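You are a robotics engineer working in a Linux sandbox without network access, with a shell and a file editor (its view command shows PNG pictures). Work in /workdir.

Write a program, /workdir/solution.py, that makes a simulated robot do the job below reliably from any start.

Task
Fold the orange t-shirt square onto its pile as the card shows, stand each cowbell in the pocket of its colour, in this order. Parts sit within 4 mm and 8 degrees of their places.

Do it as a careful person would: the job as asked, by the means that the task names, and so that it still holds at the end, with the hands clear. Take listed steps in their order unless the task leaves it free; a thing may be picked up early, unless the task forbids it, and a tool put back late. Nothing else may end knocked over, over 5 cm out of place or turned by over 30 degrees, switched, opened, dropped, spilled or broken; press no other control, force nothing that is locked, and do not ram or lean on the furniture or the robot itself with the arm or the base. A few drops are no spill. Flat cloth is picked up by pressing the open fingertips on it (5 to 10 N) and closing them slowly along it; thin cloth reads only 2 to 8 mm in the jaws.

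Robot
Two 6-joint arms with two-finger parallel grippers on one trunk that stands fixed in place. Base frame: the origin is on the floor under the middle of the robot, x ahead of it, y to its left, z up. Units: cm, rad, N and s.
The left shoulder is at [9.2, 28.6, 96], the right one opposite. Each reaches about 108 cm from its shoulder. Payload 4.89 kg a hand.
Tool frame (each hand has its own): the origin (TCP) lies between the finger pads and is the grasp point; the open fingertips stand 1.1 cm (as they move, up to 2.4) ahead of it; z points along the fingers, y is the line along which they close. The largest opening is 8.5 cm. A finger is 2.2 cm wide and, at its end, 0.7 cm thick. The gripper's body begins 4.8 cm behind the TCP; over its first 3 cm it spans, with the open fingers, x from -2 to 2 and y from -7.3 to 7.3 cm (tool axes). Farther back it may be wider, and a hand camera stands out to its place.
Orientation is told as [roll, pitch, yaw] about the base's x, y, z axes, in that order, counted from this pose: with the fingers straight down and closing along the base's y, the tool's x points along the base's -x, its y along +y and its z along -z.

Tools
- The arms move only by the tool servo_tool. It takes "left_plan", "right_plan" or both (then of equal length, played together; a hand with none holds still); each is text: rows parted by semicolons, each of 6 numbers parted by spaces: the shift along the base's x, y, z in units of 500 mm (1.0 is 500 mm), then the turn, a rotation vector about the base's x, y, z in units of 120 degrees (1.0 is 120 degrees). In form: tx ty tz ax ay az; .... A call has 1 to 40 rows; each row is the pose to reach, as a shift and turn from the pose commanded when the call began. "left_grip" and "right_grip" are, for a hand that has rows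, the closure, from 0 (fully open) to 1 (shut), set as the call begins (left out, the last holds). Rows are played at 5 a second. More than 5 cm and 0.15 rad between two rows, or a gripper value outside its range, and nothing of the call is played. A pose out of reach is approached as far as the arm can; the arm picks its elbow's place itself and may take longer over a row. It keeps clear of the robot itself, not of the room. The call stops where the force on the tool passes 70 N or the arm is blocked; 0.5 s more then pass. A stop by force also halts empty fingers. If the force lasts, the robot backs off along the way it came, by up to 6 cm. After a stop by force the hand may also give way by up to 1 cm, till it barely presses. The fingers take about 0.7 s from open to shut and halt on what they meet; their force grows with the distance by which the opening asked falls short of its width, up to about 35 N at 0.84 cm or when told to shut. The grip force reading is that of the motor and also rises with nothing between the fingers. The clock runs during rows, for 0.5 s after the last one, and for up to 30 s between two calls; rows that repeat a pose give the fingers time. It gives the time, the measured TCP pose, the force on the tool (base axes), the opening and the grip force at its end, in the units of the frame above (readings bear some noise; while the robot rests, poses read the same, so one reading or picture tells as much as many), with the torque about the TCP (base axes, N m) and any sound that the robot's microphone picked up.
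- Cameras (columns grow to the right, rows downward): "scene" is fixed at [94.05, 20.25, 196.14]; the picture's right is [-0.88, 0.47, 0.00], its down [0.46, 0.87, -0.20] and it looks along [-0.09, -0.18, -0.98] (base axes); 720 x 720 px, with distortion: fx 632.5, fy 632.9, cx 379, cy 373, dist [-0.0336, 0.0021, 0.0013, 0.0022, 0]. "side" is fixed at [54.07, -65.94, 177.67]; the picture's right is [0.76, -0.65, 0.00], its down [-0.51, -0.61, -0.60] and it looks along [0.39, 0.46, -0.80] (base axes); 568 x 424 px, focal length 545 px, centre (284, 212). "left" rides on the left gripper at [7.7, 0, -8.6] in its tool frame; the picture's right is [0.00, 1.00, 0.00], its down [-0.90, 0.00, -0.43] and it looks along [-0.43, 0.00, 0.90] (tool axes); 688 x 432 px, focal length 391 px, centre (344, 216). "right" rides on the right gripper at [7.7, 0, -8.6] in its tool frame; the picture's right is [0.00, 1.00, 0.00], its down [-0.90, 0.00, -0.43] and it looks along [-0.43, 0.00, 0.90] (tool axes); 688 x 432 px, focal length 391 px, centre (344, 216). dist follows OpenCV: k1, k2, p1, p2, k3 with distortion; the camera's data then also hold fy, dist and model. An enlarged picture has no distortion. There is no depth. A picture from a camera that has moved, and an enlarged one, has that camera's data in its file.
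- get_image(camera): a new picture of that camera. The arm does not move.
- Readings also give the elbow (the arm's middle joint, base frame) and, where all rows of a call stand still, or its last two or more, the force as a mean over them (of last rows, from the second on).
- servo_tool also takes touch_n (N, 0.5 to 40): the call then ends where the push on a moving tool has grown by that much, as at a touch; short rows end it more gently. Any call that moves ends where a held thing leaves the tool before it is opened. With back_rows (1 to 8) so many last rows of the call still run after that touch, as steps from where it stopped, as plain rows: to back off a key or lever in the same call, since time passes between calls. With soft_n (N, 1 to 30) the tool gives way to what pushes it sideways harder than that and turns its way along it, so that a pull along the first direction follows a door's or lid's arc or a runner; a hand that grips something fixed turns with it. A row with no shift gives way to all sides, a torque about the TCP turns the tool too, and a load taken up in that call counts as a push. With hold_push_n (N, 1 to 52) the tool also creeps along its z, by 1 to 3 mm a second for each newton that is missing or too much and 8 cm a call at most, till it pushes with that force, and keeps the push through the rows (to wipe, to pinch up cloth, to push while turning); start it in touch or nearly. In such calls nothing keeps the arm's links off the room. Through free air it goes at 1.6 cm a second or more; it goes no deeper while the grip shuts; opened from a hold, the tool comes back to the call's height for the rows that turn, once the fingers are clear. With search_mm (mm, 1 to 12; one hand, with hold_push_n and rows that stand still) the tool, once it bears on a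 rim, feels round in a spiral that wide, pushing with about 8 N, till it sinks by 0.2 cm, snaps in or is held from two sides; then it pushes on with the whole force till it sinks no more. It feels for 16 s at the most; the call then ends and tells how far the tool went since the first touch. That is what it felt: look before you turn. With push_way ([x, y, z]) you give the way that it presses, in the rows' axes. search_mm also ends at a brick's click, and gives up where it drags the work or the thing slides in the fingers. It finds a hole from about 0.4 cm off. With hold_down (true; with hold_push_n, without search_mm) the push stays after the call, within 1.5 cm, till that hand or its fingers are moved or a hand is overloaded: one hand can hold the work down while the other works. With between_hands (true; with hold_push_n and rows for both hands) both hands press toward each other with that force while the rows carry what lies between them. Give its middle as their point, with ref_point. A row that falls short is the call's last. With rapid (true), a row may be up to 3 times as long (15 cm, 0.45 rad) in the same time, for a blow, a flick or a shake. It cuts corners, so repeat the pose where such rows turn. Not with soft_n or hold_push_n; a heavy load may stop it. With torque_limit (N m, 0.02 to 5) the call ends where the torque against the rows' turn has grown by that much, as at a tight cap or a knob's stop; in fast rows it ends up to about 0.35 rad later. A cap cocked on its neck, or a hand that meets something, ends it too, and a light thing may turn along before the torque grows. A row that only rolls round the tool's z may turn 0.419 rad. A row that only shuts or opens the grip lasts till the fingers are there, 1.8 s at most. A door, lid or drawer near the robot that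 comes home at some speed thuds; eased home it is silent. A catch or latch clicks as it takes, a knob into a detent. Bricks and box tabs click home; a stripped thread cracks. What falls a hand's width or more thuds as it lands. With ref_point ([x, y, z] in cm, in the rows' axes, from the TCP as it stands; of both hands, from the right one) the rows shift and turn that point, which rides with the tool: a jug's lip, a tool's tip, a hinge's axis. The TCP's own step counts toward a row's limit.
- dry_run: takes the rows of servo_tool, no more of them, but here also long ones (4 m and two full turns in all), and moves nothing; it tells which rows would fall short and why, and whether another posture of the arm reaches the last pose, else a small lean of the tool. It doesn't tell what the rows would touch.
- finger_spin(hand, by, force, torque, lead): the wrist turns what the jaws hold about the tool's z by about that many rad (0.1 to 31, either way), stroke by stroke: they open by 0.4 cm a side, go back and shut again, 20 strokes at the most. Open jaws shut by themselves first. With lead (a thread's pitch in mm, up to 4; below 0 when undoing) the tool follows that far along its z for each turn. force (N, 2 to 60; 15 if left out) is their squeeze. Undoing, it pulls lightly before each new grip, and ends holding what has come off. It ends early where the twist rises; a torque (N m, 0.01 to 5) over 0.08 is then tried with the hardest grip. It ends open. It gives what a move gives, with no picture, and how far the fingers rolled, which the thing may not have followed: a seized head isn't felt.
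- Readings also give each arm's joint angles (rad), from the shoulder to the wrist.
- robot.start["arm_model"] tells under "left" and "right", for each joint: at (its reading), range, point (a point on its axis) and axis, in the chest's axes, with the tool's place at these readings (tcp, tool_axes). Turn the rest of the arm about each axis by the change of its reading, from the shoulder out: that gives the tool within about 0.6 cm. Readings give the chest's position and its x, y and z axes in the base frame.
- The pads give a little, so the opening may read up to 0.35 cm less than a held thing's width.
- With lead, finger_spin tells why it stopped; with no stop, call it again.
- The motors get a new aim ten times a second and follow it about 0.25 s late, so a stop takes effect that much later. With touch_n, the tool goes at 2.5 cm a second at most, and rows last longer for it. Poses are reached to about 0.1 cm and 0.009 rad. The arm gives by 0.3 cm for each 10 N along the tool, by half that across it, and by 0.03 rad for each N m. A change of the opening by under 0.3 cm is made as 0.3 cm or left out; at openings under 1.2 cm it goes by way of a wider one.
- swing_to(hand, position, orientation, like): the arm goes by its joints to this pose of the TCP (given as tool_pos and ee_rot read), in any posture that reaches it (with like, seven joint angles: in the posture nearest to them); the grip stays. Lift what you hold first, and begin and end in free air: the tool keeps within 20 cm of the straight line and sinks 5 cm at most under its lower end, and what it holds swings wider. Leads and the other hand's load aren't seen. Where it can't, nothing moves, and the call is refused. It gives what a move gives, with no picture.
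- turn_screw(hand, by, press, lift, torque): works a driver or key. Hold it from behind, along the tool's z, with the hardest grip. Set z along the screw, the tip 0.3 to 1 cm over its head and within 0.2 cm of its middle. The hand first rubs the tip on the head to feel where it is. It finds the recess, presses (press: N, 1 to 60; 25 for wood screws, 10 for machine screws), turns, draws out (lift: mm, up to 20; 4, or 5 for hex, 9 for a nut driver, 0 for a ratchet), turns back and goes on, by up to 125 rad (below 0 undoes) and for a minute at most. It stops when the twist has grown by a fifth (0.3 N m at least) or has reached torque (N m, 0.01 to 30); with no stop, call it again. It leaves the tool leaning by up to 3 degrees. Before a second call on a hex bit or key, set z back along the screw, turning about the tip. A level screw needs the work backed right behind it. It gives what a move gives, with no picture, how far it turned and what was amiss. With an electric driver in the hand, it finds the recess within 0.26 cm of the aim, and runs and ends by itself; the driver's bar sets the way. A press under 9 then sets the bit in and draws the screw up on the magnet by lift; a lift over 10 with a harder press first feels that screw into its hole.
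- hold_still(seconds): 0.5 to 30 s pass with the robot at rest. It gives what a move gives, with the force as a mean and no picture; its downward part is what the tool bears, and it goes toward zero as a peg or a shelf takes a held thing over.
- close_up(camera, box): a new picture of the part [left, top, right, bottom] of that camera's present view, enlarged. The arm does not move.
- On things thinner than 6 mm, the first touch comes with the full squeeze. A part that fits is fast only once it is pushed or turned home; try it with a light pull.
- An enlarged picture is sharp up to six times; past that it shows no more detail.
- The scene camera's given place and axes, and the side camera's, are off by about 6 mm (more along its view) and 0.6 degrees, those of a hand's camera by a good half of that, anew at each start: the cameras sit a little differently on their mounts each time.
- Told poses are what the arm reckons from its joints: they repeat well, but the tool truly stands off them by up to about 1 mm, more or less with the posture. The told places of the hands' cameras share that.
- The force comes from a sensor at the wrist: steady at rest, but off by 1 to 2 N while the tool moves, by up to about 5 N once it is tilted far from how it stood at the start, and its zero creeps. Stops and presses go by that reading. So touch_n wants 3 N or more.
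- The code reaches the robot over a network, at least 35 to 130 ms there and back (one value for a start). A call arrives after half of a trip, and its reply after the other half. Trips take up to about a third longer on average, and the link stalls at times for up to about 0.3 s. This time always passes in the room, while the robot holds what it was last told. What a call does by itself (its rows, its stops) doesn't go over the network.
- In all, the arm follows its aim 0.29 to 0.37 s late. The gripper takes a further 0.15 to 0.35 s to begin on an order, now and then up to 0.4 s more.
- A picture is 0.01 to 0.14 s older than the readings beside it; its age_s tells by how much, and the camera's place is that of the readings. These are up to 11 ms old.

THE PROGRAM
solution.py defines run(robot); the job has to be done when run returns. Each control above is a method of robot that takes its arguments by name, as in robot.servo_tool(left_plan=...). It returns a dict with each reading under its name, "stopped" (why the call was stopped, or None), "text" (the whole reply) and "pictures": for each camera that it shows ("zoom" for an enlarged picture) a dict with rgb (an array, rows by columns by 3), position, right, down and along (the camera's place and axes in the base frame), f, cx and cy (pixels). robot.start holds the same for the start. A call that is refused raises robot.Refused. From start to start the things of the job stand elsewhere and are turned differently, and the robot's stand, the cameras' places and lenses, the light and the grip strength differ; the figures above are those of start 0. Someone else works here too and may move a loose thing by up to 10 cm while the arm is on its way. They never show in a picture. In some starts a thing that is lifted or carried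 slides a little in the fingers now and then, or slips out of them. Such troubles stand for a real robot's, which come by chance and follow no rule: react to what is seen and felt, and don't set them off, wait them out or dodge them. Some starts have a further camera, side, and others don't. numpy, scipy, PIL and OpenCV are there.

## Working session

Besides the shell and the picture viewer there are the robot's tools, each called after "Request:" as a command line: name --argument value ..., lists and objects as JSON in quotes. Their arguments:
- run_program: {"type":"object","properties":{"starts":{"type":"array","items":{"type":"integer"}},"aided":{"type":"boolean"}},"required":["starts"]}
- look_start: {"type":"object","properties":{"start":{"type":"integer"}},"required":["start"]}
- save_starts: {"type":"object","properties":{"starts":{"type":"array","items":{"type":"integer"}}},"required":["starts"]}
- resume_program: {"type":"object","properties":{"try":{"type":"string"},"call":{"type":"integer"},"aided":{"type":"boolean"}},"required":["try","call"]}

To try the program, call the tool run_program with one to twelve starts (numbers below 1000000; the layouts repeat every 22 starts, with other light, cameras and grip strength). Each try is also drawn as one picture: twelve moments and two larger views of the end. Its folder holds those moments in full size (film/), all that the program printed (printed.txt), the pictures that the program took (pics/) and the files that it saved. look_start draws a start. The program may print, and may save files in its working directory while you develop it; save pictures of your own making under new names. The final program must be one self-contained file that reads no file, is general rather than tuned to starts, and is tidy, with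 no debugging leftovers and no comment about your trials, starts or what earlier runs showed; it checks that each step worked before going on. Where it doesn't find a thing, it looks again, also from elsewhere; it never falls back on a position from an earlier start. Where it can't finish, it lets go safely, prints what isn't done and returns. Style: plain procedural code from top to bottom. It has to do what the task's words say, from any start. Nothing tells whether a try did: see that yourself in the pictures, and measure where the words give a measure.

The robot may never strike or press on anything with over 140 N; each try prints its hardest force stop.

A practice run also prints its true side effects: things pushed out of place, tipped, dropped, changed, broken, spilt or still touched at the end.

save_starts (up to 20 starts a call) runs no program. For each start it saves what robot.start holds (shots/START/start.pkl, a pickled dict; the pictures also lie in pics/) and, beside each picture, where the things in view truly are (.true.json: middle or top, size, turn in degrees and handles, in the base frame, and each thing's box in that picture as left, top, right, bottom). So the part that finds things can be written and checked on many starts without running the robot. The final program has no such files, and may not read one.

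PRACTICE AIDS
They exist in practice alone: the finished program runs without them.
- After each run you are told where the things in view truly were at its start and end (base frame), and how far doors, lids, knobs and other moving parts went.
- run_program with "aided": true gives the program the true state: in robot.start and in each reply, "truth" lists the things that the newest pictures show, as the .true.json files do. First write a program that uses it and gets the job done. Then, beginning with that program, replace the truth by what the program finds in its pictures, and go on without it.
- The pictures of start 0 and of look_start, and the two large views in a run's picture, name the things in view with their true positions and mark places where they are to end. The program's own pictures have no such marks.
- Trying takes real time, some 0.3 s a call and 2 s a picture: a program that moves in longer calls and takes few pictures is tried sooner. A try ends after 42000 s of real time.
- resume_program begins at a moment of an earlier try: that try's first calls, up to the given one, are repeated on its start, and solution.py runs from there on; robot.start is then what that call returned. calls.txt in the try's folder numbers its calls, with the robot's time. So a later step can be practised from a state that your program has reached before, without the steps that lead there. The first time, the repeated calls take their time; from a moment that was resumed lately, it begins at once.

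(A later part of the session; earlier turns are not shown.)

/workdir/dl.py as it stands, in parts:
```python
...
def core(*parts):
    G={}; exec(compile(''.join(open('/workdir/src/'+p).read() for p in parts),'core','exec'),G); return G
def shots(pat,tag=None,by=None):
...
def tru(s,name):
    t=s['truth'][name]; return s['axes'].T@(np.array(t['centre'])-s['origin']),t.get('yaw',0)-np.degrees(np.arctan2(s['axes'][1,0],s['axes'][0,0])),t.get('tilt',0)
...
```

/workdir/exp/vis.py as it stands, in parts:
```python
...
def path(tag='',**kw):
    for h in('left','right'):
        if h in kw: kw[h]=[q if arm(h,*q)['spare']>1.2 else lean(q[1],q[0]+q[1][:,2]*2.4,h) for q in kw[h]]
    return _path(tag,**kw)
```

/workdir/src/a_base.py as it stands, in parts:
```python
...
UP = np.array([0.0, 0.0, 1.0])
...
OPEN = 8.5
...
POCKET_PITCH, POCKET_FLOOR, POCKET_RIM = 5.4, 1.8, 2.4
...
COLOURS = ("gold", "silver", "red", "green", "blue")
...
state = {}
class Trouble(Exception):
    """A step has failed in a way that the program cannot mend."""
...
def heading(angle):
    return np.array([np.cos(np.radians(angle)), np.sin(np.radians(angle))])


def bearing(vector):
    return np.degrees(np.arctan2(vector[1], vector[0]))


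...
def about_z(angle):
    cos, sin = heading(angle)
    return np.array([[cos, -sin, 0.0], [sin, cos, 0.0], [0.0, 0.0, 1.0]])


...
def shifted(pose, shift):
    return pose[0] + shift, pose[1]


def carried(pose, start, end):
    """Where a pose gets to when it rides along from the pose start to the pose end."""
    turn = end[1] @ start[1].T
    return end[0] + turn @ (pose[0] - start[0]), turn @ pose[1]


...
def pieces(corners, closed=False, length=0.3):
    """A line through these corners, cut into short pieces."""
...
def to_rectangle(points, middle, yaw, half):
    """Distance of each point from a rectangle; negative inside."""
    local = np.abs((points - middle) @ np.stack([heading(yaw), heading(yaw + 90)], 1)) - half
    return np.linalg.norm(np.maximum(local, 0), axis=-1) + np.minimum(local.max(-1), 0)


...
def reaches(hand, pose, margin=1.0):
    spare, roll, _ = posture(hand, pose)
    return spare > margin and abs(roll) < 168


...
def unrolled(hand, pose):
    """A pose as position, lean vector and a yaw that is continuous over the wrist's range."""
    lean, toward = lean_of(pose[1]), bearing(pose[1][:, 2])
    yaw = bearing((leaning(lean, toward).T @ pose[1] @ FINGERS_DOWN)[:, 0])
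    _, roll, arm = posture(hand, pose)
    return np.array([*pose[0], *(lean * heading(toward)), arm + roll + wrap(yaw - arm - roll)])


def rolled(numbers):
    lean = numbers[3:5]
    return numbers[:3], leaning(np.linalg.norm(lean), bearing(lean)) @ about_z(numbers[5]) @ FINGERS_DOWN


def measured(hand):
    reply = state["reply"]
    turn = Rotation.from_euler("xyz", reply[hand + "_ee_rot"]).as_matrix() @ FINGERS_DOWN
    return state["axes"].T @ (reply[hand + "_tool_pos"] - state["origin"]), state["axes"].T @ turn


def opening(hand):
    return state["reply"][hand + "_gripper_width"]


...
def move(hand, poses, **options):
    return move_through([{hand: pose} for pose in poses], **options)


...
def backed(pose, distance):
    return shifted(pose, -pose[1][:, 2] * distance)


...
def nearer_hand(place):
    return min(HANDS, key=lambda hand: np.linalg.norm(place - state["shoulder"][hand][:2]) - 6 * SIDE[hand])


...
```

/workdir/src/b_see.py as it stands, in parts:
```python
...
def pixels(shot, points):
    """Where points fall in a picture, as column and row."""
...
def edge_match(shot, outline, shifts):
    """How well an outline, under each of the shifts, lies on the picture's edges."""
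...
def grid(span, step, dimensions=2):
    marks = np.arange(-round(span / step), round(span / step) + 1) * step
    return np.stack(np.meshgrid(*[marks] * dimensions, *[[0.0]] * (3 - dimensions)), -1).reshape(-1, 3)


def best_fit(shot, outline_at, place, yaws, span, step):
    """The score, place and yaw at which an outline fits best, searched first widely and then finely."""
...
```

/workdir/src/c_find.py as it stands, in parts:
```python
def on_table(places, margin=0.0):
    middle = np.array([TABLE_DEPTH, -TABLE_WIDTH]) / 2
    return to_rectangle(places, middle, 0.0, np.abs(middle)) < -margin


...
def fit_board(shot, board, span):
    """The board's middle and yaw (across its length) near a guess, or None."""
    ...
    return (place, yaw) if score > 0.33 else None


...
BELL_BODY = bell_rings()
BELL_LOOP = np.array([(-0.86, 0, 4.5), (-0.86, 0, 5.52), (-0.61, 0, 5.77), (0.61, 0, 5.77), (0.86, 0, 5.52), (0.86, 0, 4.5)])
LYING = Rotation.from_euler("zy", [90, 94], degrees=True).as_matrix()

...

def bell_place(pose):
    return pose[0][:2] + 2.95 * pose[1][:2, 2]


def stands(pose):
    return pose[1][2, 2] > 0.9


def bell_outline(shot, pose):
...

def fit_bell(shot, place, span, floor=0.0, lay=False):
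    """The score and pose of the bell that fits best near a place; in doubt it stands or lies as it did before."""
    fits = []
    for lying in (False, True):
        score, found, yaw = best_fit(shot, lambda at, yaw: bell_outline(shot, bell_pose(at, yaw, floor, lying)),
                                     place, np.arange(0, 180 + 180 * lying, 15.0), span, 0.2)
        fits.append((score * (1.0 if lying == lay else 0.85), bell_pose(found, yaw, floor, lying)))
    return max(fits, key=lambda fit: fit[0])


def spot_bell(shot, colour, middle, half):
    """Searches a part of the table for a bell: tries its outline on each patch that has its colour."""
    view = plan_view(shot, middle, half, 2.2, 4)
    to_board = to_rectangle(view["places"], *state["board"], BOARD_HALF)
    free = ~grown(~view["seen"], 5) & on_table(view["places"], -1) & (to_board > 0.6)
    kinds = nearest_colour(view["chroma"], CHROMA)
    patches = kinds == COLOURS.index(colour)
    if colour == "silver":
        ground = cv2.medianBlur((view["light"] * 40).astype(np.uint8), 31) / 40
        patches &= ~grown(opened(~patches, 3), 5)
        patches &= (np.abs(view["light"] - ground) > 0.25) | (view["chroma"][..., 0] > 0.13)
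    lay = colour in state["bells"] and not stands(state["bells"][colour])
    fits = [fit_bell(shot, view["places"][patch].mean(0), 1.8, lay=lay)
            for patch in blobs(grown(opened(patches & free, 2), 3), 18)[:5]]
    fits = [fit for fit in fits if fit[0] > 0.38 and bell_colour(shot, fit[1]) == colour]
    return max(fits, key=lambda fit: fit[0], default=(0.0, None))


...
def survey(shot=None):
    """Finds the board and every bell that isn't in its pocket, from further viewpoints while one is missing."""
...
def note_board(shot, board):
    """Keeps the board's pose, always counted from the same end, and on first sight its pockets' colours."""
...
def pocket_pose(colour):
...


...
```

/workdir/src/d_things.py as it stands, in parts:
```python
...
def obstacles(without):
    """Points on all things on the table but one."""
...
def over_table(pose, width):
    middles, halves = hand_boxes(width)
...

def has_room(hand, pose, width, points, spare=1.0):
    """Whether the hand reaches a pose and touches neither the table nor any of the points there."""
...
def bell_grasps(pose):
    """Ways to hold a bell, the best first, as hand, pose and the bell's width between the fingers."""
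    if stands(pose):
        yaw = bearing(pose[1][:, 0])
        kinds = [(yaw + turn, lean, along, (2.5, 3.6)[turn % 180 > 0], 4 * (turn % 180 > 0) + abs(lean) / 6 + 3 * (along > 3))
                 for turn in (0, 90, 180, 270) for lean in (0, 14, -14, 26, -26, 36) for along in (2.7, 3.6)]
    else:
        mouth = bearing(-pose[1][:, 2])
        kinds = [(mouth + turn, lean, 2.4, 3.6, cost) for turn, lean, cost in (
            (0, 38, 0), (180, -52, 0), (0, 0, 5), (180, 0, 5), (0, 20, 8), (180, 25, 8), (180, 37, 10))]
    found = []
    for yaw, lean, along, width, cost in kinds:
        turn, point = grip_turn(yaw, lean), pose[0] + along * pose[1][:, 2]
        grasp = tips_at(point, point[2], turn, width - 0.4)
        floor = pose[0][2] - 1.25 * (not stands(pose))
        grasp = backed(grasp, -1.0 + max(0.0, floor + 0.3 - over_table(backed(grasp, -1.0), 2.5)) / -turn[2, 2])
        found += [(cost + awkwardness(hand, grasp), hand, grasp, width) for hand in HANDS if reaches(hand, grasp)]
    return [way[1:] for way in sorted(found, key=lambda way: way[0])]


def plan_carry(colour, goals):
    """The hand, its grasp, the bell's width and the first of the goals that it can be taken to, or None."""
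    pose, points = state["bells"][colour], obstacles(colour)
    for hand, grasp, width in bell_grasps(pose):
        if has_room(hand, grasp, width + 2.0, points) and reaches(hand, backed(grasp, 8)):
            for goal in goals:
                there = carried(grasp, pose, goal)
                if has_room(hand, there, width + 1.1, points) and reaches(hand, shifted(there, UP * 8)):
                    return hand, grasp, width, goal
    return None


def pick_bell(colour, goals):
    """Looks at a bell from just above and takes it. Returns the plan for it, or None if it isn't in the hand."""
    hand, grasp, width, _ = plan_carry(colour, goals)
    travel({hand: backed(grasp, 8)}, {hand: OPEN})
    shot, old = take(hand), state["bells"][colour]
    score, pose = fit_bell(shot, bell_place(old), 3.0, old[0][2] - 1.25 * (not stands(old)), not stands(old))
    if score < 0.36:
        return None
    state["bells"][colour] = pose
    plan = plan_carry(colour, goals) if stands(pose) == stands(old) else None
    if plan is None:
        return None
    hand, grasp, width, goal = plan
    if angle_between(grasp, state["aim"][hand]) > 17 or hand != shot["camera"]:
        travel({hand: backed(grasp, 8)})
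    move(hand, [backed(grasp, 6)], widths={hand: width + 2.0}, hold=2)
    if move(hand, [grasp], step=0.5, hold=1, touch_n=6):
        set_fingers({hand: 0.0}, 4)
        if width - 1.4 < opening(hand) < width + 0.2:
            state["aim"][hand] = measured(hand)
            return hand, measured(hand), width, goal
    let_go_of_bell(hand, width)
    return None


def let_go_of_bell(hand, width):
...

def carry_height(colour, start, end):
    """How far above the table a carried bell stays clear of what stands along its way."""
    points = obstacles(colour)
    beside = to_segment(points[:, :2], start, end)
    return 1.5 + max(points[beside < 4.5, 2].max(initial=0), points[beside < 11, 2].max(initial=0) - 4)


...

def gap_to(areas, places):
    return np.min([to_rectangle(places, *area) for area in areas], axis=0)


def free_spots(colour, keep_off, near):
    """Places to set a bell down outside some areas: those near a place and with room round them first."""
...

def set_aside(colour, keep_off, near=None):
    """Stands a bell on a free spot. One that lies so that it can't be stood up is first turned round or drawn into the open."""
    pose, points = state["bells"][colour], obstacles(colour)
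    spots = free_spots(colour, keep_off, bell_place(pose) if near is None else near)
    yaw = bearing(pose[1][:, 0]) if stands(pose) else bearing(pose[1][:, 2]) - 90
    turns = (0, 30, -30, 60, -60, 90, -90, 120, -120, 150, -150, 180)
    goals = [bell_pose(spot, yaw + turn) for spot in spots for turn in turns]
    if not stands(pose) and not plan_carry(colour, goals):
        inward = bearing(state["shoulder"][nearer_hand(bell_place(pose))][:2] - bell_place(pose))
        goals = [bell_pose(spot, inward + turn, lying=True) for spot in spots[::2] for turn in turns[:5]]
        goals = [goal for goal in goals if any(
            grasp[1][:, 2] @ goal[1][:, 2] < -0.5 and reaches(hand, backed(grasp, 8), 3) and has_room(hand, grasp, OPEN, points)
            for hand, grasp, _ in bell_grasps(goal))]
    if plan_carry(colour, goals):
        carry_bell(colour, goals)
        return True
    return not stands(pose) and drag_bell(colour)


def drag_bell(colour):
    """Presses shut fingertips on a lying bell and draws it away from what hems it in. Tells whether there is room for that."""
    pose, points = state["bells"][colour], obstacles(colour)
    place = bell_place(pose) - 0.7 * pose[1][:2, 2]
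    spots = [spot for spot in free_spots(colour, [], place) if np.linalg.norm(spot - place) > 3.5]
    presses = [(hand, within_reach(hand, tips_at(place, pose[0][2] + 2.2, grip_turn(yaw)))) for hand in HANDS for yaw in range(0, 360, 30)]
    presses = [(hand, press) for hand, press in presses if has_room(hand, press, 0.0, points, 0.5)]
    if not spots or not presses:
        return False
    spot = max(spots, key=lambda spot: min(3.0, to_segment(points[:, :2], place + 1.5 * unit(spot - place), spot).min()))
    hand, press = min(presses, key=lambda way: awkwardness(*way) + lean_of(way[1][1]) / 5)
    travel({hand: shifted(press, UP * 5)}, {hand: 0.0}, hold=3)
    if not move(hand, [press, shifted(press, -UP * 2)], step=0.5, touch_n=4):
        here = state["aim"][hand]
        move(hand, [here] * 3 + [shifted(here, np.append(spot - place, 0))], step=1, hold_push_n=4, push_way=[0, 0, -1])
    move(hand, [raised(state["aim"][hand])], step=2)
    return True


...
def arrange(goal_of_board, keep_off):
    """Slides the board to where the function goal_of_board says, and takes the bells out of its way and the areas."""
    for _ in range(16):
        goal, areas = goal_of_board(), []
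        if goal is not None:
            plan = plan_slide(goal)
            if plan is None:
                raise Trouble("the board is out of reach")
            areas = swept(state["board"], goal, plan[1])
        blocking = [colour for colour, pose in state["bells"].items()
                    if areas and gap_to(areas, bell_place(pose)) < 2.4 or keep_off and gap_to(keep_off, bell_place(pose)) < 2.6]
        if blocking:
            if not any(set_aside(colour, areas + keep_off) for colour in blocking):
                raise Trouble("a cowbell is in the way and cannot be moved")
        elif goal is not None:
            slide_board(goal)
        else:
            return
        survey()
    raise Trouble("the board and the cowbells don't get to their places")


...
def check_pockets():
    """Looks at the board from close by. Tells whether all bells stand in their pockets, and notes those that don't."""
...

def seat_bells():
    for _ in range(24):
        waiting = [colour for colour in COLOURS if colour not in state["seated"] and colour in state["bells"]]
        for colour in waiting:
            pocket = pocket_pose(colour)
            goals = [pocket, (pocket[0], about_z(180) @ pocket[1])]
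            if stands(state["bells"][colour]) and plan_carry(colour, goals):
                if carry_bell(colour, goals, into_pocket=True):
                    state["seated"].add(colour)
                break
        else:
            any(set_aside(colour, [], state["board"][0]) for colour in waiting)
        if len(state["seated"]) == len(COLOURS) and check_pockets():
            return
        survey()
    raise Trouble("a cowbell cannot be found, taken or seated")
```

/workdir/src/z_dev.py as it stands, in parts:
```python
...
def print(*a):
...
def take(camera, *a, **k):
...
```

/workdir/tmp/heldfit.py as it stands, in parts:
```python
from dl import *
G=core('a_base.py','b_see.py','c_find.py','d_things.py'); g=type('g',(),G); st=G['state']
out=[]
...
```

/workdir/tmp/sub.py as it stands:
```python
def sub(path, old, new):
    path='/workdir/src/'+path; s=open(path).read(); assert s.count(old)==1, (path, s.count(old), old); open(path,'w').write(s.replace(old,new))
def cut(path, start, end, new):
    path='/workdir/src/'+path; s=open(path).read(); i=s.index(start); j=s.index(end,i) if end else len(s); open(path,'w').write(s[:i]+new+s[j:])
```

View /workdir/tmp/a.jpg

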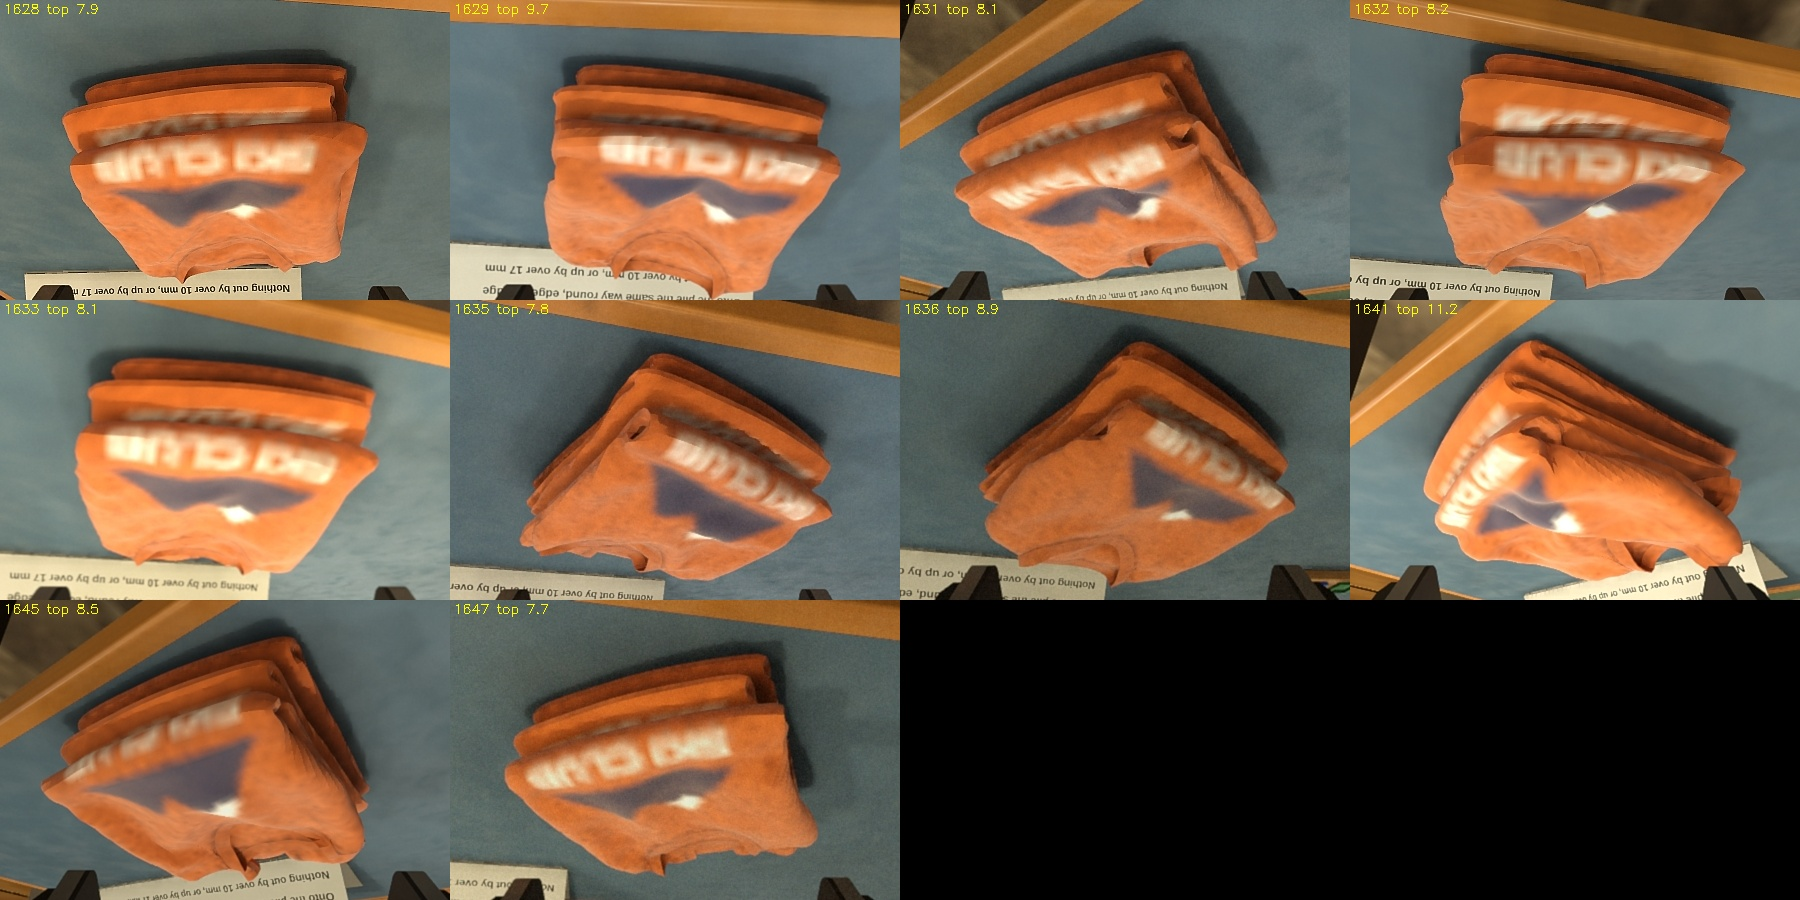

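```bash
cd /workdir && PYTHONPATH=tmp python3 - <<'E'
from sub import *
f='c_find.py'
cut(f,'LYING = Rotation','def bell_place','''# A bell rests on its mouth, its broad side or its narrow side: for each, its turn and the height of its mouth's middle.
RESTS = [(Rotation.from_euler("zy", angles, degrees=True).as_matrix(), height)
         for angles, height in (((0, 0), 0.0), ((90, 94), 1.25), ((0, 96), 1.81))]


def bell_pose(place, yaw, floor=0.0, rest=0):
    """The pose of the middle of the mouth of a bell that rests at this place."""
    turn = about_z(yaw) @ RESTS[rest][0]
    return np.array([*(place - 2.95 * turn[:2, 2]), floor + RESTS[rest][1]]), turn


''')
sub(f,'''def stands(pose):
    return pose[1][2, 2] > 0.9
''','''def rest_of(pose):
    return int(np.argmax(np.abs(pose[1][2, ::-1])))


def floor_of(pose):
    return pose[0][2] - RESTS[rest_of(pose)][1]


def stands(pose):
    return rest_of(pose) == 0
''')
cut(f,'def fit_bell','def spot_bell(','''def fit_bell(shot, place, span, floor=0.0, before=0):
    """The score and pose of the bell that fits best near a place; in doubt it rests as it did before."""
    fits = []
    for rest in range(len(RESTS)):
        score, found, yaw = best_fit(shot, lambda at, yaw: bell_outline(shot, bell_pose(at, yaw, floor, rest)),
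                                     place, np.arange(0, 360 if rest else 180, 15.0), span, 0.2)
        fits.append((score * (1.0 if rest == before else 0.87), bell_pose(found, yaw, floor, rest)))
    return max(fits, key=lambda fit: fit[0])


''')
sub(f,'''    lay = colour in state["bells"] and not stands(state["bells"][colour])
    fits = [fit_bell(shot, view["places"][patch].mean(0), 1.8, lay=lay)
''','''    before = rest_of(state["bells"][colour]) if colour in state["bells"] else 0
    fits = [fit_bell(shot, view["places"][patch].mean(0), 1.8, before=before)
''')
f='d_things.py'
sub(f,'''        kinds = [(mouth + turn, lean, 2.4, 3.6, cost) for''','''        kinds = [(mouth + turn, lean, 2.4, (3.6, 2.5)[rest_of(pose) - 1], cost) for''')
sub(f,'''        floor = pose[0][2] - 1.25 * (not stands(pose))
        grasp = backed(grasp, -1.0 + max(0.0, floor + 0.3 - over_table(backed(grasp, -1.0), 2.5)) / -turn[2, 2])
''','''        lowest = POCKET_RIM + 0.5 if floor_of(pose) > 1 else 0.3
        grasp = backed(grasp, -1.0 + max(0.0, lowest - over_table(backed(grasp, -1.0), 2.5)) / -turn[2, 2])
''')
sub(f,"has_room(hand, grasp, width + 2.0, points)","has_room(hand, grasp, width + 1.6, points)")
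sub(f,"widths={hand: width + 2.0}","widths={hand: width + 1.6}")
sub(f,"old[0][2] - 1.25 * (not stands(old)), not stands(old))","floor_of(old), rest_of(old))")
sub(f,"if stands(pose) == stands(old) else None","if rest_of(pose) == rest_of(old) else None")
cut(f,'def carry_height','def gap_to','''def low_route(colour, start, end):
    """Places from start to end and the heights that clear the things beside them: of a few routes over the table, the lowest."""
    points = obstacles(colour)
    offsets = [np.zeros(2)] + [7 * heading(state["board"][1] + turn) for turn in range(0, 360, 90)]
    routes = []
    for out, back in itertools.product(offsets, offsets):
        places = pieces(np.insert([start, start + out, end + back, end], 2, 0, 1), length=1.8)[:, 1, :2]
        gaps = np.linalg.norm(places[:, None] - points[:, :2], axis=-1)
        heights = np.pad(1.7 + np.max(points[:, 2] * (gaps < 11) - 5.2 * (gaps > 3.5), 1).clip(0), 1, "edge")
        heights = np.max([heights[:-2], heights[1:-1], heights[2:]], 0)
        routes.append((np.sum(heights ** 2 + 60 * ~on_table(places, 2.5)), places, heights))
    return min(routes, key=lambda route: route[0])[1:]


def carry_way(hand, colour, grasp, goal):
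    """The hand's poses that lift a bell, turn it early and take it to just above its goal; it has never far to fall."""
    pose = state["bells"][colour]
    places, heights = low_route(colour, bell_place(pose), bell_place(goal))
    first, last = unrolled(hand, grasp), unrolled(hand, carried(grasp, pose, goal))
    shares = np.minimum(1, np.arange(len(places) + 1) / max(1, len(places) - 4))
    way = []
    for place, height, share in zip([bell_place(pose), *places], [heights[0], *heights], shares):
        holder = rolled(first + (last - first) * share)
        bell = carried(pose, grasp, holder)
        lowest = bell[0][2] + (np.vstack([BELL_BODY, BELL_LOOP]) @ bell[1][2]).min()
        way.append(shifted(holder, np.append(place - bell_place(bell), height - lowest)))
    return way


def lower_bell(hand, pose):
    """Lowers the held bell till it touches. Returns how far above the pose that is, or None if nothing is there."""
    if move(hand, [shifted(pose, UP * 1.2)] * 2, step=0.5, touch_n=6):
        if move(hand, [shifted(pose, -UP * 0.7)], step=0.2, touch_n=4):
            return None
    return measured(hand)[0][2] - pose[0][2]


def held_bell(shot, hand, expected):
    """The pose of the bell in the hand, which may have slid or swung between the pads, or None if it isn't seen there."""
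    position, turn = measured(hand)
    shifts = (grid(1.2, 0.06)[:, [0, 2, 1]] + (0, 0, 0.36)) @ turn.T
    best = (0.3, None)
    for swing in range(-30, 31, 2):
        swung = Rotation.from_rotvec(turn[:, 1] * np.radians(swing)).as_matrix()
        pose = carried(expected, (position, turn), (position, swung @ turn))
        scores = edge_match(shot, bell_outline(shot, pose), shifts) - 0.15 * np.abs(shifts @ turn[:, 0]) - 0.002 * abs(swing)
        if scores.max() > best[0]:
            best = scores.max(), shifted(pose, shifts[scores.argmax()])
    return best[1]


def carry_bell(colour, goals, into_pocket=False):
    """Takes a bell to the first of the goals that it can get to. Tells whether it was set down there."""
    plan = pick_bell(colour, goals)
    if plan is None:
        return False
    hand, grasp, width, goal = plan
    pose, grip = state["bells"][colour], opening(hand)
    way = carry_way(hand, colour, grasp, goal)
    state["seated"].discard(colour)
    done = move(hand, way, step=2.5, hold=1) and opening(hand) > grip - 0.3
    if done and into_pocket:
        done = seat_held_bell(hand, colour, carried(pose, grasp, measured(hand)), goal)
    elif done:
        done = lower_bell(hand, carried(grasp, pose, goal)) is not None
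    state["astray"].discard(colour)
    if not done:
        state["astray"].add(colour)
        passed = np.argmin([np.linalg.norm(station[0] - state["aim"][hand][0]) for station in way])
        if opening(hand) > 0.2 and move(hand, [shifted(station, UP * 2) for station in [state["aim"][hand], *way[passed::-1]]], step=2.5):
            lower_bell(hand, grasp)
    let_go_of_bell(hand, width)
    return done


def seat_held_bell(hand, colour, expected, goal):
    """Measures the held bell and the board in one picture, then feels the bell into its pocket."""
    shot, grip = take(hand), opening(hand)
    board, held = fit_board(shot, state["board"], 0.8), held_bell(shot, hand, expected)
    if board is None or held is None:
        return False
    note_board(shot, board)
    yaw = state["board"][1] + 180 * (goal[1][:2, 0] @ heading(state["board"][1]) < 0)
    goal = pocket_pose(colour)[0], about_z(yaw)
    state["aim"][hand] = measured(hand)
    there = carried(measured(hand), held, goal)
    for offset in sorted(grid(0.5, 0.25), key=np.linalg.norm)[:13]:
        gap = lower_bell(hand, shifted(there, goal[1] @ offset))
        if gap is None or gap > 1.0 or opening(hand) < grip - 0.3:
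            return False
        if gap < 0.25:
            return True
        move(hand, [shifted(state["aim"][hand], UP * 0.7)])
    return False


''')
cut(f,'def set_aside','def drag_bell','''def set_aside(colour, keep_off, near=None):
    """Stands a bell on a free spot, or turns a lying one so that it can be stood up next. Tells whether there is a way to."""
    pose, points = state["bells"][colour], obstacles(colour)
    spots = free_spots(colour, keep_off, bell_place(pose) if near is None else near)
    yaw = bearing(pose[1][:, 2 * (rest_of(pose) == 2)])
    turns = (0, 30, -30, 60, -60, 90, -90, 120, -120, 150, -150, 180)
    goals = [bell_pose(spot, yaw + turn) for spot in spots for turn in turns]
    if not stands(pose) and not plan_carry(colour, goals):
        inward = bearing(state["shoulder"][nearer_hand(bell_place(pose))][:2] - bell_place(pose))
        goals = [bell_pose(spot, inward + turn, 0.0, rest_of(pose)) for spot in spots[::2] for turn in turns[:5]]
        goals = [goal for goal in goals if any(
            grasp[1][:, 2] @ goal[1][:, 2] < -0.5 and reaches(hand, backed(grasp, 8), 3) and has_room(hand, grasp, OPEN, points)
            for hand, grasp, _ in bell_grasps(goal))]
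    if not plan_carry(colour, goals):
        return False
    carry_bell(colour, goals)
    return True


def free_bell(colour, keep_off, near=None):
    """Sets a bell aside, or else a neighbour that hems it in, or else drags it into the open. Tells whether any of that can be done."""
    pose = state["bells"][colour]
    gaps = {other: np.linalg.norm(bell_place(there) - bell_place(pose)) for other, there in state["bells"].items() if other != colour}
    around = bell_place(pose), 0.0, np.full(2, 7.0)
    return (set_aside(colour, keep_off, near)
            or any(set_aside(other, [*keep_off, around]) for other in sorted(gaps, key=gaps.get) if gaps[other] < 8)
            or not stands(pose) and floor_of(pose) < 1 and drag_bell(colour))


''')
sub(f,"if not any(set_aside(colour, areas + keep_off) for colour in blocking):","if not any(free_bell(colour, areas + keep_off) for colour in blocking):")
cut(f,'def seat_bells',None,'''def pocket_goals(colour):
    pocket = pocket_pose(colour)
    return [pocket, (pocket[0], about_z(180) @ pocket[1])]


def seat_bells():
    """Stands fallen bells up first, then seats those that can be, then moves those that can't be seated from where they are."""
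    for _ in range(30):
        waiting = [colour for colour in COLOURS if colour not in state["seated"] and colour in state["bells"]]
        upright = [colour for colour in waiting if stands(state["bells"][colour])]
        if not any(free_bell(colour, [], state["board"][0]) for colour in waiting if colour not in upright):
            colour = next((colour for colour in upright if plan_carry(colour, pocket_goals(colour))), None)
            if colour is None:
                any(free_bell(colour, [], state["board"][0]) for colour in upright)
            elif carry_bell(colour, pocket_goals(colour), into_pocket=True):
                state["seated"].add(colour)
        if len(state["seated"]) == len(COLOURS) and check_pockets():
            return
        survey()
    raise Trouble("a cowbell cannot be found, taken or seated")
''')
E
cat tmp/heldfit.py | head -30; cat tmp/lying.py
```

```text
from dl import *
G=core('a_base.py','b_see.py','c_find.py','d_things.py'); g=type('g',(),G); st=G['state']
out=[]
for s in shots('01[3456]*',by='seat_held_bell'):
    if 'prize board' not in s['truth']: continue
    sh=s['shot']; st.update(tint=s['tint'])
    p,y,_=tru(s,'prize board'); y+=0
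    r=[g.best_fit(sh,g.board_outline,p[:2]+d,y+np.arange(-3,4)*2.0,0.8,0.2) for d in ((0.2,0.1),(4,7))]
    out.append((r[0][0],*((r[0][1]-p[:2])@g.about_z(y)[:2,:2]),r[1][0]))
out=np.array(out); print(len(out)); print(np.round(out[np.argsort(out[:,0])][:12],2)); print(np.round(np.percentile(np.abs(out),[0,50,90,100],axis=0),2))
import sys,numpy as np,time
sys.path.insert(0,'/workdir')
from mock import Mock
PARTS='a_base b_see c_find d_things e_shirt f_run'.split()
rng=np.random.default_rng(0); tot=[]
for k in map(int,sys.argv[1:]):
    G={}; exec(''.join(open('/workdir/src/%s.py'%p).read() for p in PARTS),G); g=type('g',(),G); st=G['state']; m=Mock(k)
    st.update(robot=m,reply=m.start,tint={},mount={},seated=set()); g.find_table(m.start['pictures']['scene'])
    T=m.T; tf=lambda n:((st['axes'].T@(np.array(T[n]['centre'])-st['origin']))[:2],T[n]['yaw']-g.bearing(st['axes'][:,0]))
    st['board']=tf('prize board'); st['pockets']=list(g.COLOURS); st['pile']=(np.array([18,-95.]),0,np.array([11,9.]))
    out=[]
    for trial in range(12):
        st['bells']={c:g.bell_pose(*tf(c+' cowbell')) for c in g.COLOURS}
        for c in g.COLOURS[1:1+trial%5]: st['bells'][c]=g.pocket_pose(c)
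        while True:
            p=st['board'][0]+rng.normal(0,10,2); pose=g.bell_pose(p,rng.uniform(0,360),lying=True)
            pts=g.obstacles('gold'); body=np.vstack([g.BELL_BODY,g.BELL_LOOP])@pose[1].T+pose[0]
            if g.on_table(p,1) and np.linalg.norm(body[:,None,:2]-pts[:,:2],axis=-1).min()>0.5: break
        st['bells']['gold']=pose; seq=''; t0=time.time()
        def carry(colour,goals):
            plan=G['plan_carry'](colour,goals); st['bells'][colour]=plan[3]; return True
        G['carry_bell']=carry; G['travel']=lambda *a,**k:None
        def mv(hand,poses,**k):
            if 'touch_n' in k: st['aim'][hand]=poses[0]; return False
            if 'hold_push_n' in k: st['bells']['gold']=g.shifted(st['bells']['gold'],poses[-1][0]-poses[0][0]); st['dragged']=1
            return True
        G['move']=mv
        for i in range(5):
            pocket=g.pocket_pose('gold'); goals=[pocket,(pocket[0],g.about_z(180)@pocket[1])]
            if g.stands(st['bells']['gold']) and g.plan_carry('gold',goals): seq+='S'; break
            if not g.set_aside('gold',[],st['board'][0]): seq+='X(%.1f)'%g.to_rectangle(p,*st['board'],g.BOARD_HALF); break
            seq+='d' if st.pop('dragged',0) else 'u' if g.stands(st['bells']['gold']) else 'l'
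        out.append(seq+('[%.0fs]'%(time.time()-t0) if time.time()-t0>4 else ''))
    print(k,' '.join(out),flush=True)
```

```bash
cd /workdir && PYTHONPATH=tmp python3 - <<'E'
from sub import *
f='d_things.py'
sub(f,"shifts = (grid(1.2, 0.06)[:, [0, 2, 1]] + (0, 0, 0.36)) @ turn.T","shifts = (grid(1.2, 0.05)[:, [0, 2, 1]] * (1, 1, 1.15) + (0, 0, 0.6)) @ turn.T")
sub(f,'''        waiting = [colour for colour in COLOURS if colour not in state["seated"] and colour in state["bells"]]
        upright''','''        waiting = [colour for colour in COLOURS if colour not in state["seated"] and colour in state["bells"]]
        waiting.sort(key=lambda colour: colour not in state["astray"])
        upright''')
E
cat > tmp/cls.py <<'E'
import sys; sys.path.insert(0,'/workdir')
from dl import *
G=core('a_base.py','b_see.py','c_find.py','d_things.py'); g=type('g',(),G); st=G['state']
for s in shots(sys.argv[1]):
    by=s['by']
    if not ('pick_bell' in by or by.startswith('look<survey<') or by.startswith('look<first')): continue
    if s['n']%3 and 'pick' not in by and s['start'] not in (1647,1587,1604): continue
    sh=s['shot']; st.update(tint=s['tint'])
    if 'prize board' not in s['truth']: continue
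    b=tru(s,'prize board')
    for c in g.COLOURS:
        if c+' cowbell' not in s['truth']: continue
        p,y,t=tru(s,c+' cowbell'); uv=g.pixels(sh,p)
        if not(30<uv[0]<658 and 30<uv[1]<(380 if abs(uv[0]-344)<90 else 240)): continue
        if 'pick' in by and np.linalg.norm(uv-(344,180))>90: continue
        floor=2.1 if g.to_rectangle(p[:2],b[0][:2],b[1],g.BOARD_HALF)<0 else 0
        if floor and t<30: continue
        sc=[g.best_fit(sh,lambda at,yaw:g.bell_outline(sh,g.bell_pose(at,yaw,floor,r)),p[:2]+(0.3,-0.4),np.arange(0,360 if r else 180,15.),1.8,.2)[0] for r in range(3)]
        r=0 if t<30 else 1 if p[2]-floor<1.4 else 2
        print(s['start'],s['n'],by[:10],c,'true',r,'z %.1f'%p[2],np.round(sc,2),'ratio %.2f'%(sc[r]/max(x for i,x in enumerate(sc) if i!=r)))
E
ls -d runs/016* runs/018* | xargs -n1 basename | xargs -P $(nproc) -I{} sh -c "./py.sh tmp/cls.py {} > tmp/cls_{}.txt 2>&1"; cat tmp/cls_*.txt | wc -l; cat tmp/cls_*.txt | grep 'true 0' | sort -k13 -t' ' | awk '{print $NF, $0}' | sort -n | head -15; echo; cat tmp/cls_*.txt | grep -v 'true 0' | awk '{print $NF, $0}' | sort -n | head -50
```

```text
677
0.95 1641 216 look<surve blue true 0 z 2.9 [0.55 0.58 0.28] ratio 0.95
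0.95 1641 264 look<surve blue true 0 z 2.9 [0.56 0.59 0.27] ratio 0.95
0.95 1641 72 look<surve blue true 0 z 2.9 [0.54 0.57 0.28] ratio 0.95
0.96 1645 81 look<surve green true 0 z 2.9 [0.58 0.61 0.37] ratio 0.96
0.98 1645 204 look<surve green true 0 z 2.9 [0.59 0.61 0.33] ratio 0.98
0.99 1641 264 look<surve green true 0 z 2.9 [0.58 0.59 0.28] ratio 0.99
0.99 1641 72 look<surve green true 0 z 2.9 [0.57 0.57 0.29] ratio 0.99
1.00 1601 42 look<surve red true 0 z 2.9 [0.55 0.55 0.37] ratio 1.00
1.00 1641 30 look<surve green true 0 z 2.9 [0.6  0.6  0.29] ratio 1.00
1.01 1641 216 look<surve green true 0 z 2.9 [0.58 0.58 0.28] ratio 1.01
1.03 1630 45 look<surve silver true 0 z 2.9 [0.53 0.24 0.52] ratio 1.03
1.03 1647 169 pick_bell< red true 0 z 2.9 [0.66 0.31 0.64] ratio 1.03
1.04 1587 263 look<surve blue true 0 z 2.9 [0.55 0.53 0.37] ratio 1.04
1.04 1587 56 look<surve blue true 0 z 2.9 [0.56 0.54 0.37] ratio 1.04
1.04 1593 30 pick_bell< green true 0 z 2.9 [0.57 0.25 0.55] ratio 1.04

1.01 1647 443 look<surve silver true 2 z 3.8 [0.43 0.58 0.59] ratio 1.01
1.01 1647 557 look<surve silver true 2 z 3.8 [0.47 0.45 0.48] ratio 1.01
1.02 1647 269 look<surve silver true 2 z 3.8 [0.44 0.4  0.45] ratio 1.02
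1.02 1647 461 look<surve silver true 2 z 3.8 [0.42 0.59 0.6 ] ratio 1.02
1.02 1647 551 look<surve silver true 2 z 3.8 [0.41 0.59 0.6 ] ratio 1.02
1.03 1647 275 look<surve silver true 2 z 3.8 [0.19 0.44 0.46] ratio 1.03
1.03 1647 515 look<surve silver true 2 z 3.8 [0.41 0.57 0.59] ratio 1.03
1.04 1647 497 look<surve silver true 2 z 3.8 [0.42 0.58 0.6 ] ratio 1.04
1.05 1647 329 look<surve silver true 2 z 3.8 [0.21 0.43 0.45] ratio 1.05
1.05 1647 353 look<surve silver true 2 z 3.8 [0.42 0.59 0.62] ratio 1.05
1.05 1647 359 look<surve silver true 2 z 3.8 [0.47 0.44 0.49] ratio 1.05
1.05 1647 425 look<surve silver true 2 z 3.8 [0.42 0.57 0.6 ] ratio 1.05
1.05 1647 467 look<surve silver true 2 z 3.8 [0.47 0.47 0.5 ] ratio 1.05
1.05 1647 473 look<surve silver true 2 z 3.8 [0.2  0.43 0.45] ratio 1.05
1.06 1647 293 look<surve silver true 2 z 3.8 [0.2  0.43 0.46] ratio 1.06
1.06 1647 305 look<surve silver true 2 z 3.8 [0.45 0.45 0.48] ratio 1.06
1.06 1647 377 look<surve silver true 2 z 3.8 [0.46 0.45 0.49] ratio 1.06
1.06 1647 527 look<surve silver true 2 z 3.8 [0.2  0.45 0.48] ratio 1.06
1.07 1647 311 look<surve silver true 2 z 3.8 [0.22 0.45 0.48] ratio 1.07
1.07 1647 347 look<surve silver true 2 z 3.8 [0.19 0.44 0.47] ratio 1.07
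1.07 1647 491 look<surve silver true 2 z 3.8 [0.2  0.42 0.45] ratio 1.07
1.07 1647 539 look<surve silver true 2 z 3.8 [0.47 0.46 0.5 ] ratio 1.07
1.08 1647 383 look<surve silver true 2 z 3.8 [0.21 0.43 0.47] ratio 1.08
1.08 1647 401 look<surve silver true 2 z 3.8 [0.22 0.43 0.47] ratio 1.08
1.08 1647 503 look<surve silver true 2 z 3.8 [0.47 0.44 0.51] ratio 1.08
1.08 1647 545 look<surve silver true 2 z 3.8 [0.2  0.44 0.47] ratio 1.08
1.09 1647 299 look<surve silver true 2 z 3.8 [0.43 0.56 0.61] ratio 1.09
1.09 1647 455 look<surve silver true 2 z 3.8 [0.19 0.44 0.48] ratio 1.09
1.09 1647 509 look<surve silver true 2 z 3.8 [0.21 0.42 0.46] ratio 1.09
1.09 1647 521 look<surve silver true 2 z 3.8 [0.46 0.44 0.5 ] ratio 1.09
1.10 1647 323 look<surve silver true 2 z 3.8 [0.47 0.44 0.52] ratio 1.10
1.10 1647 341 look<surve silver true 2 z 3.8 [0.44 0.45 0.49] ratio 1.10
1.10 1647 365 look<surve silver true 2 z 3.8 [0.19 0.45 0.49] ratio 1.10
1.10 1647 395 look<surve silver true 2 z 3.8 [0.44 0.43 0.49] ratio 1.10
1.10 1647 437 look<surve silver true 2 z 3.8 [0.22 0.43 0.48] ratio 1.10
1.10 1647 533 look<surve silver true 2 z 3.8 [0.42 0.58 0.63] ratio 1.10
1.11 1647 413 look<surve silver true 2 z 3.8 [0.48 0.45 0.53] ratio 1.11
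1.11 1647 419 look<surve silver true 2 z 3.8 [0.23 0.43 0.47] ratio 1.11
1.11 1647 431 look<surve silver true 2 z 3.8 [0.45 0.45 0.5 ] ratio 1.11
1.11 1647 449 look<surve silver true 2 z 3.8 [0.44 0.43 0.49] ratio 1.11
1.11 1647 563 look<surve silver true 2 z 3.8 [0.22 0.42 0.47] ratio 1.11
1.13 1647 287 look<surve silver true 2 z 3.8 [0.46 0.43 0.52] ratio 1.13
1.14 1647 485 look<surve silver true 2 z 3.8 [0.45 0.42 0.51] ratio 1.14
1.18 1647 387 look<surve silver true 2 z 3.8 [0.27 0.35 0.41] ratio 1.18
1.19 1647 405 look<surve silver true 2 z 3.8 [0.27 0.36 0.43] ratio 1.19
1.19 1647 549 look<surve silver true 2 z 3.8 [0.27 0.35 0.42] ratio 1.19
1.22 1587 324 look<surve blue true 1 z 1.1 [0.26 0.57 0.47] ratio 1.22
1.23 1647 495 look<surve silver true 2 z 3.8 [0.28 0.36 0.44] ratio 1.23
1.25 1647 351 look<surve silver true 2 z 3.8 [0.28 0.35 0.44] ratio 1.25
1.27 1587 370 look<surve blue true 1 z 1.1 [0.27 0.58 0.46] ratio 1.27
```

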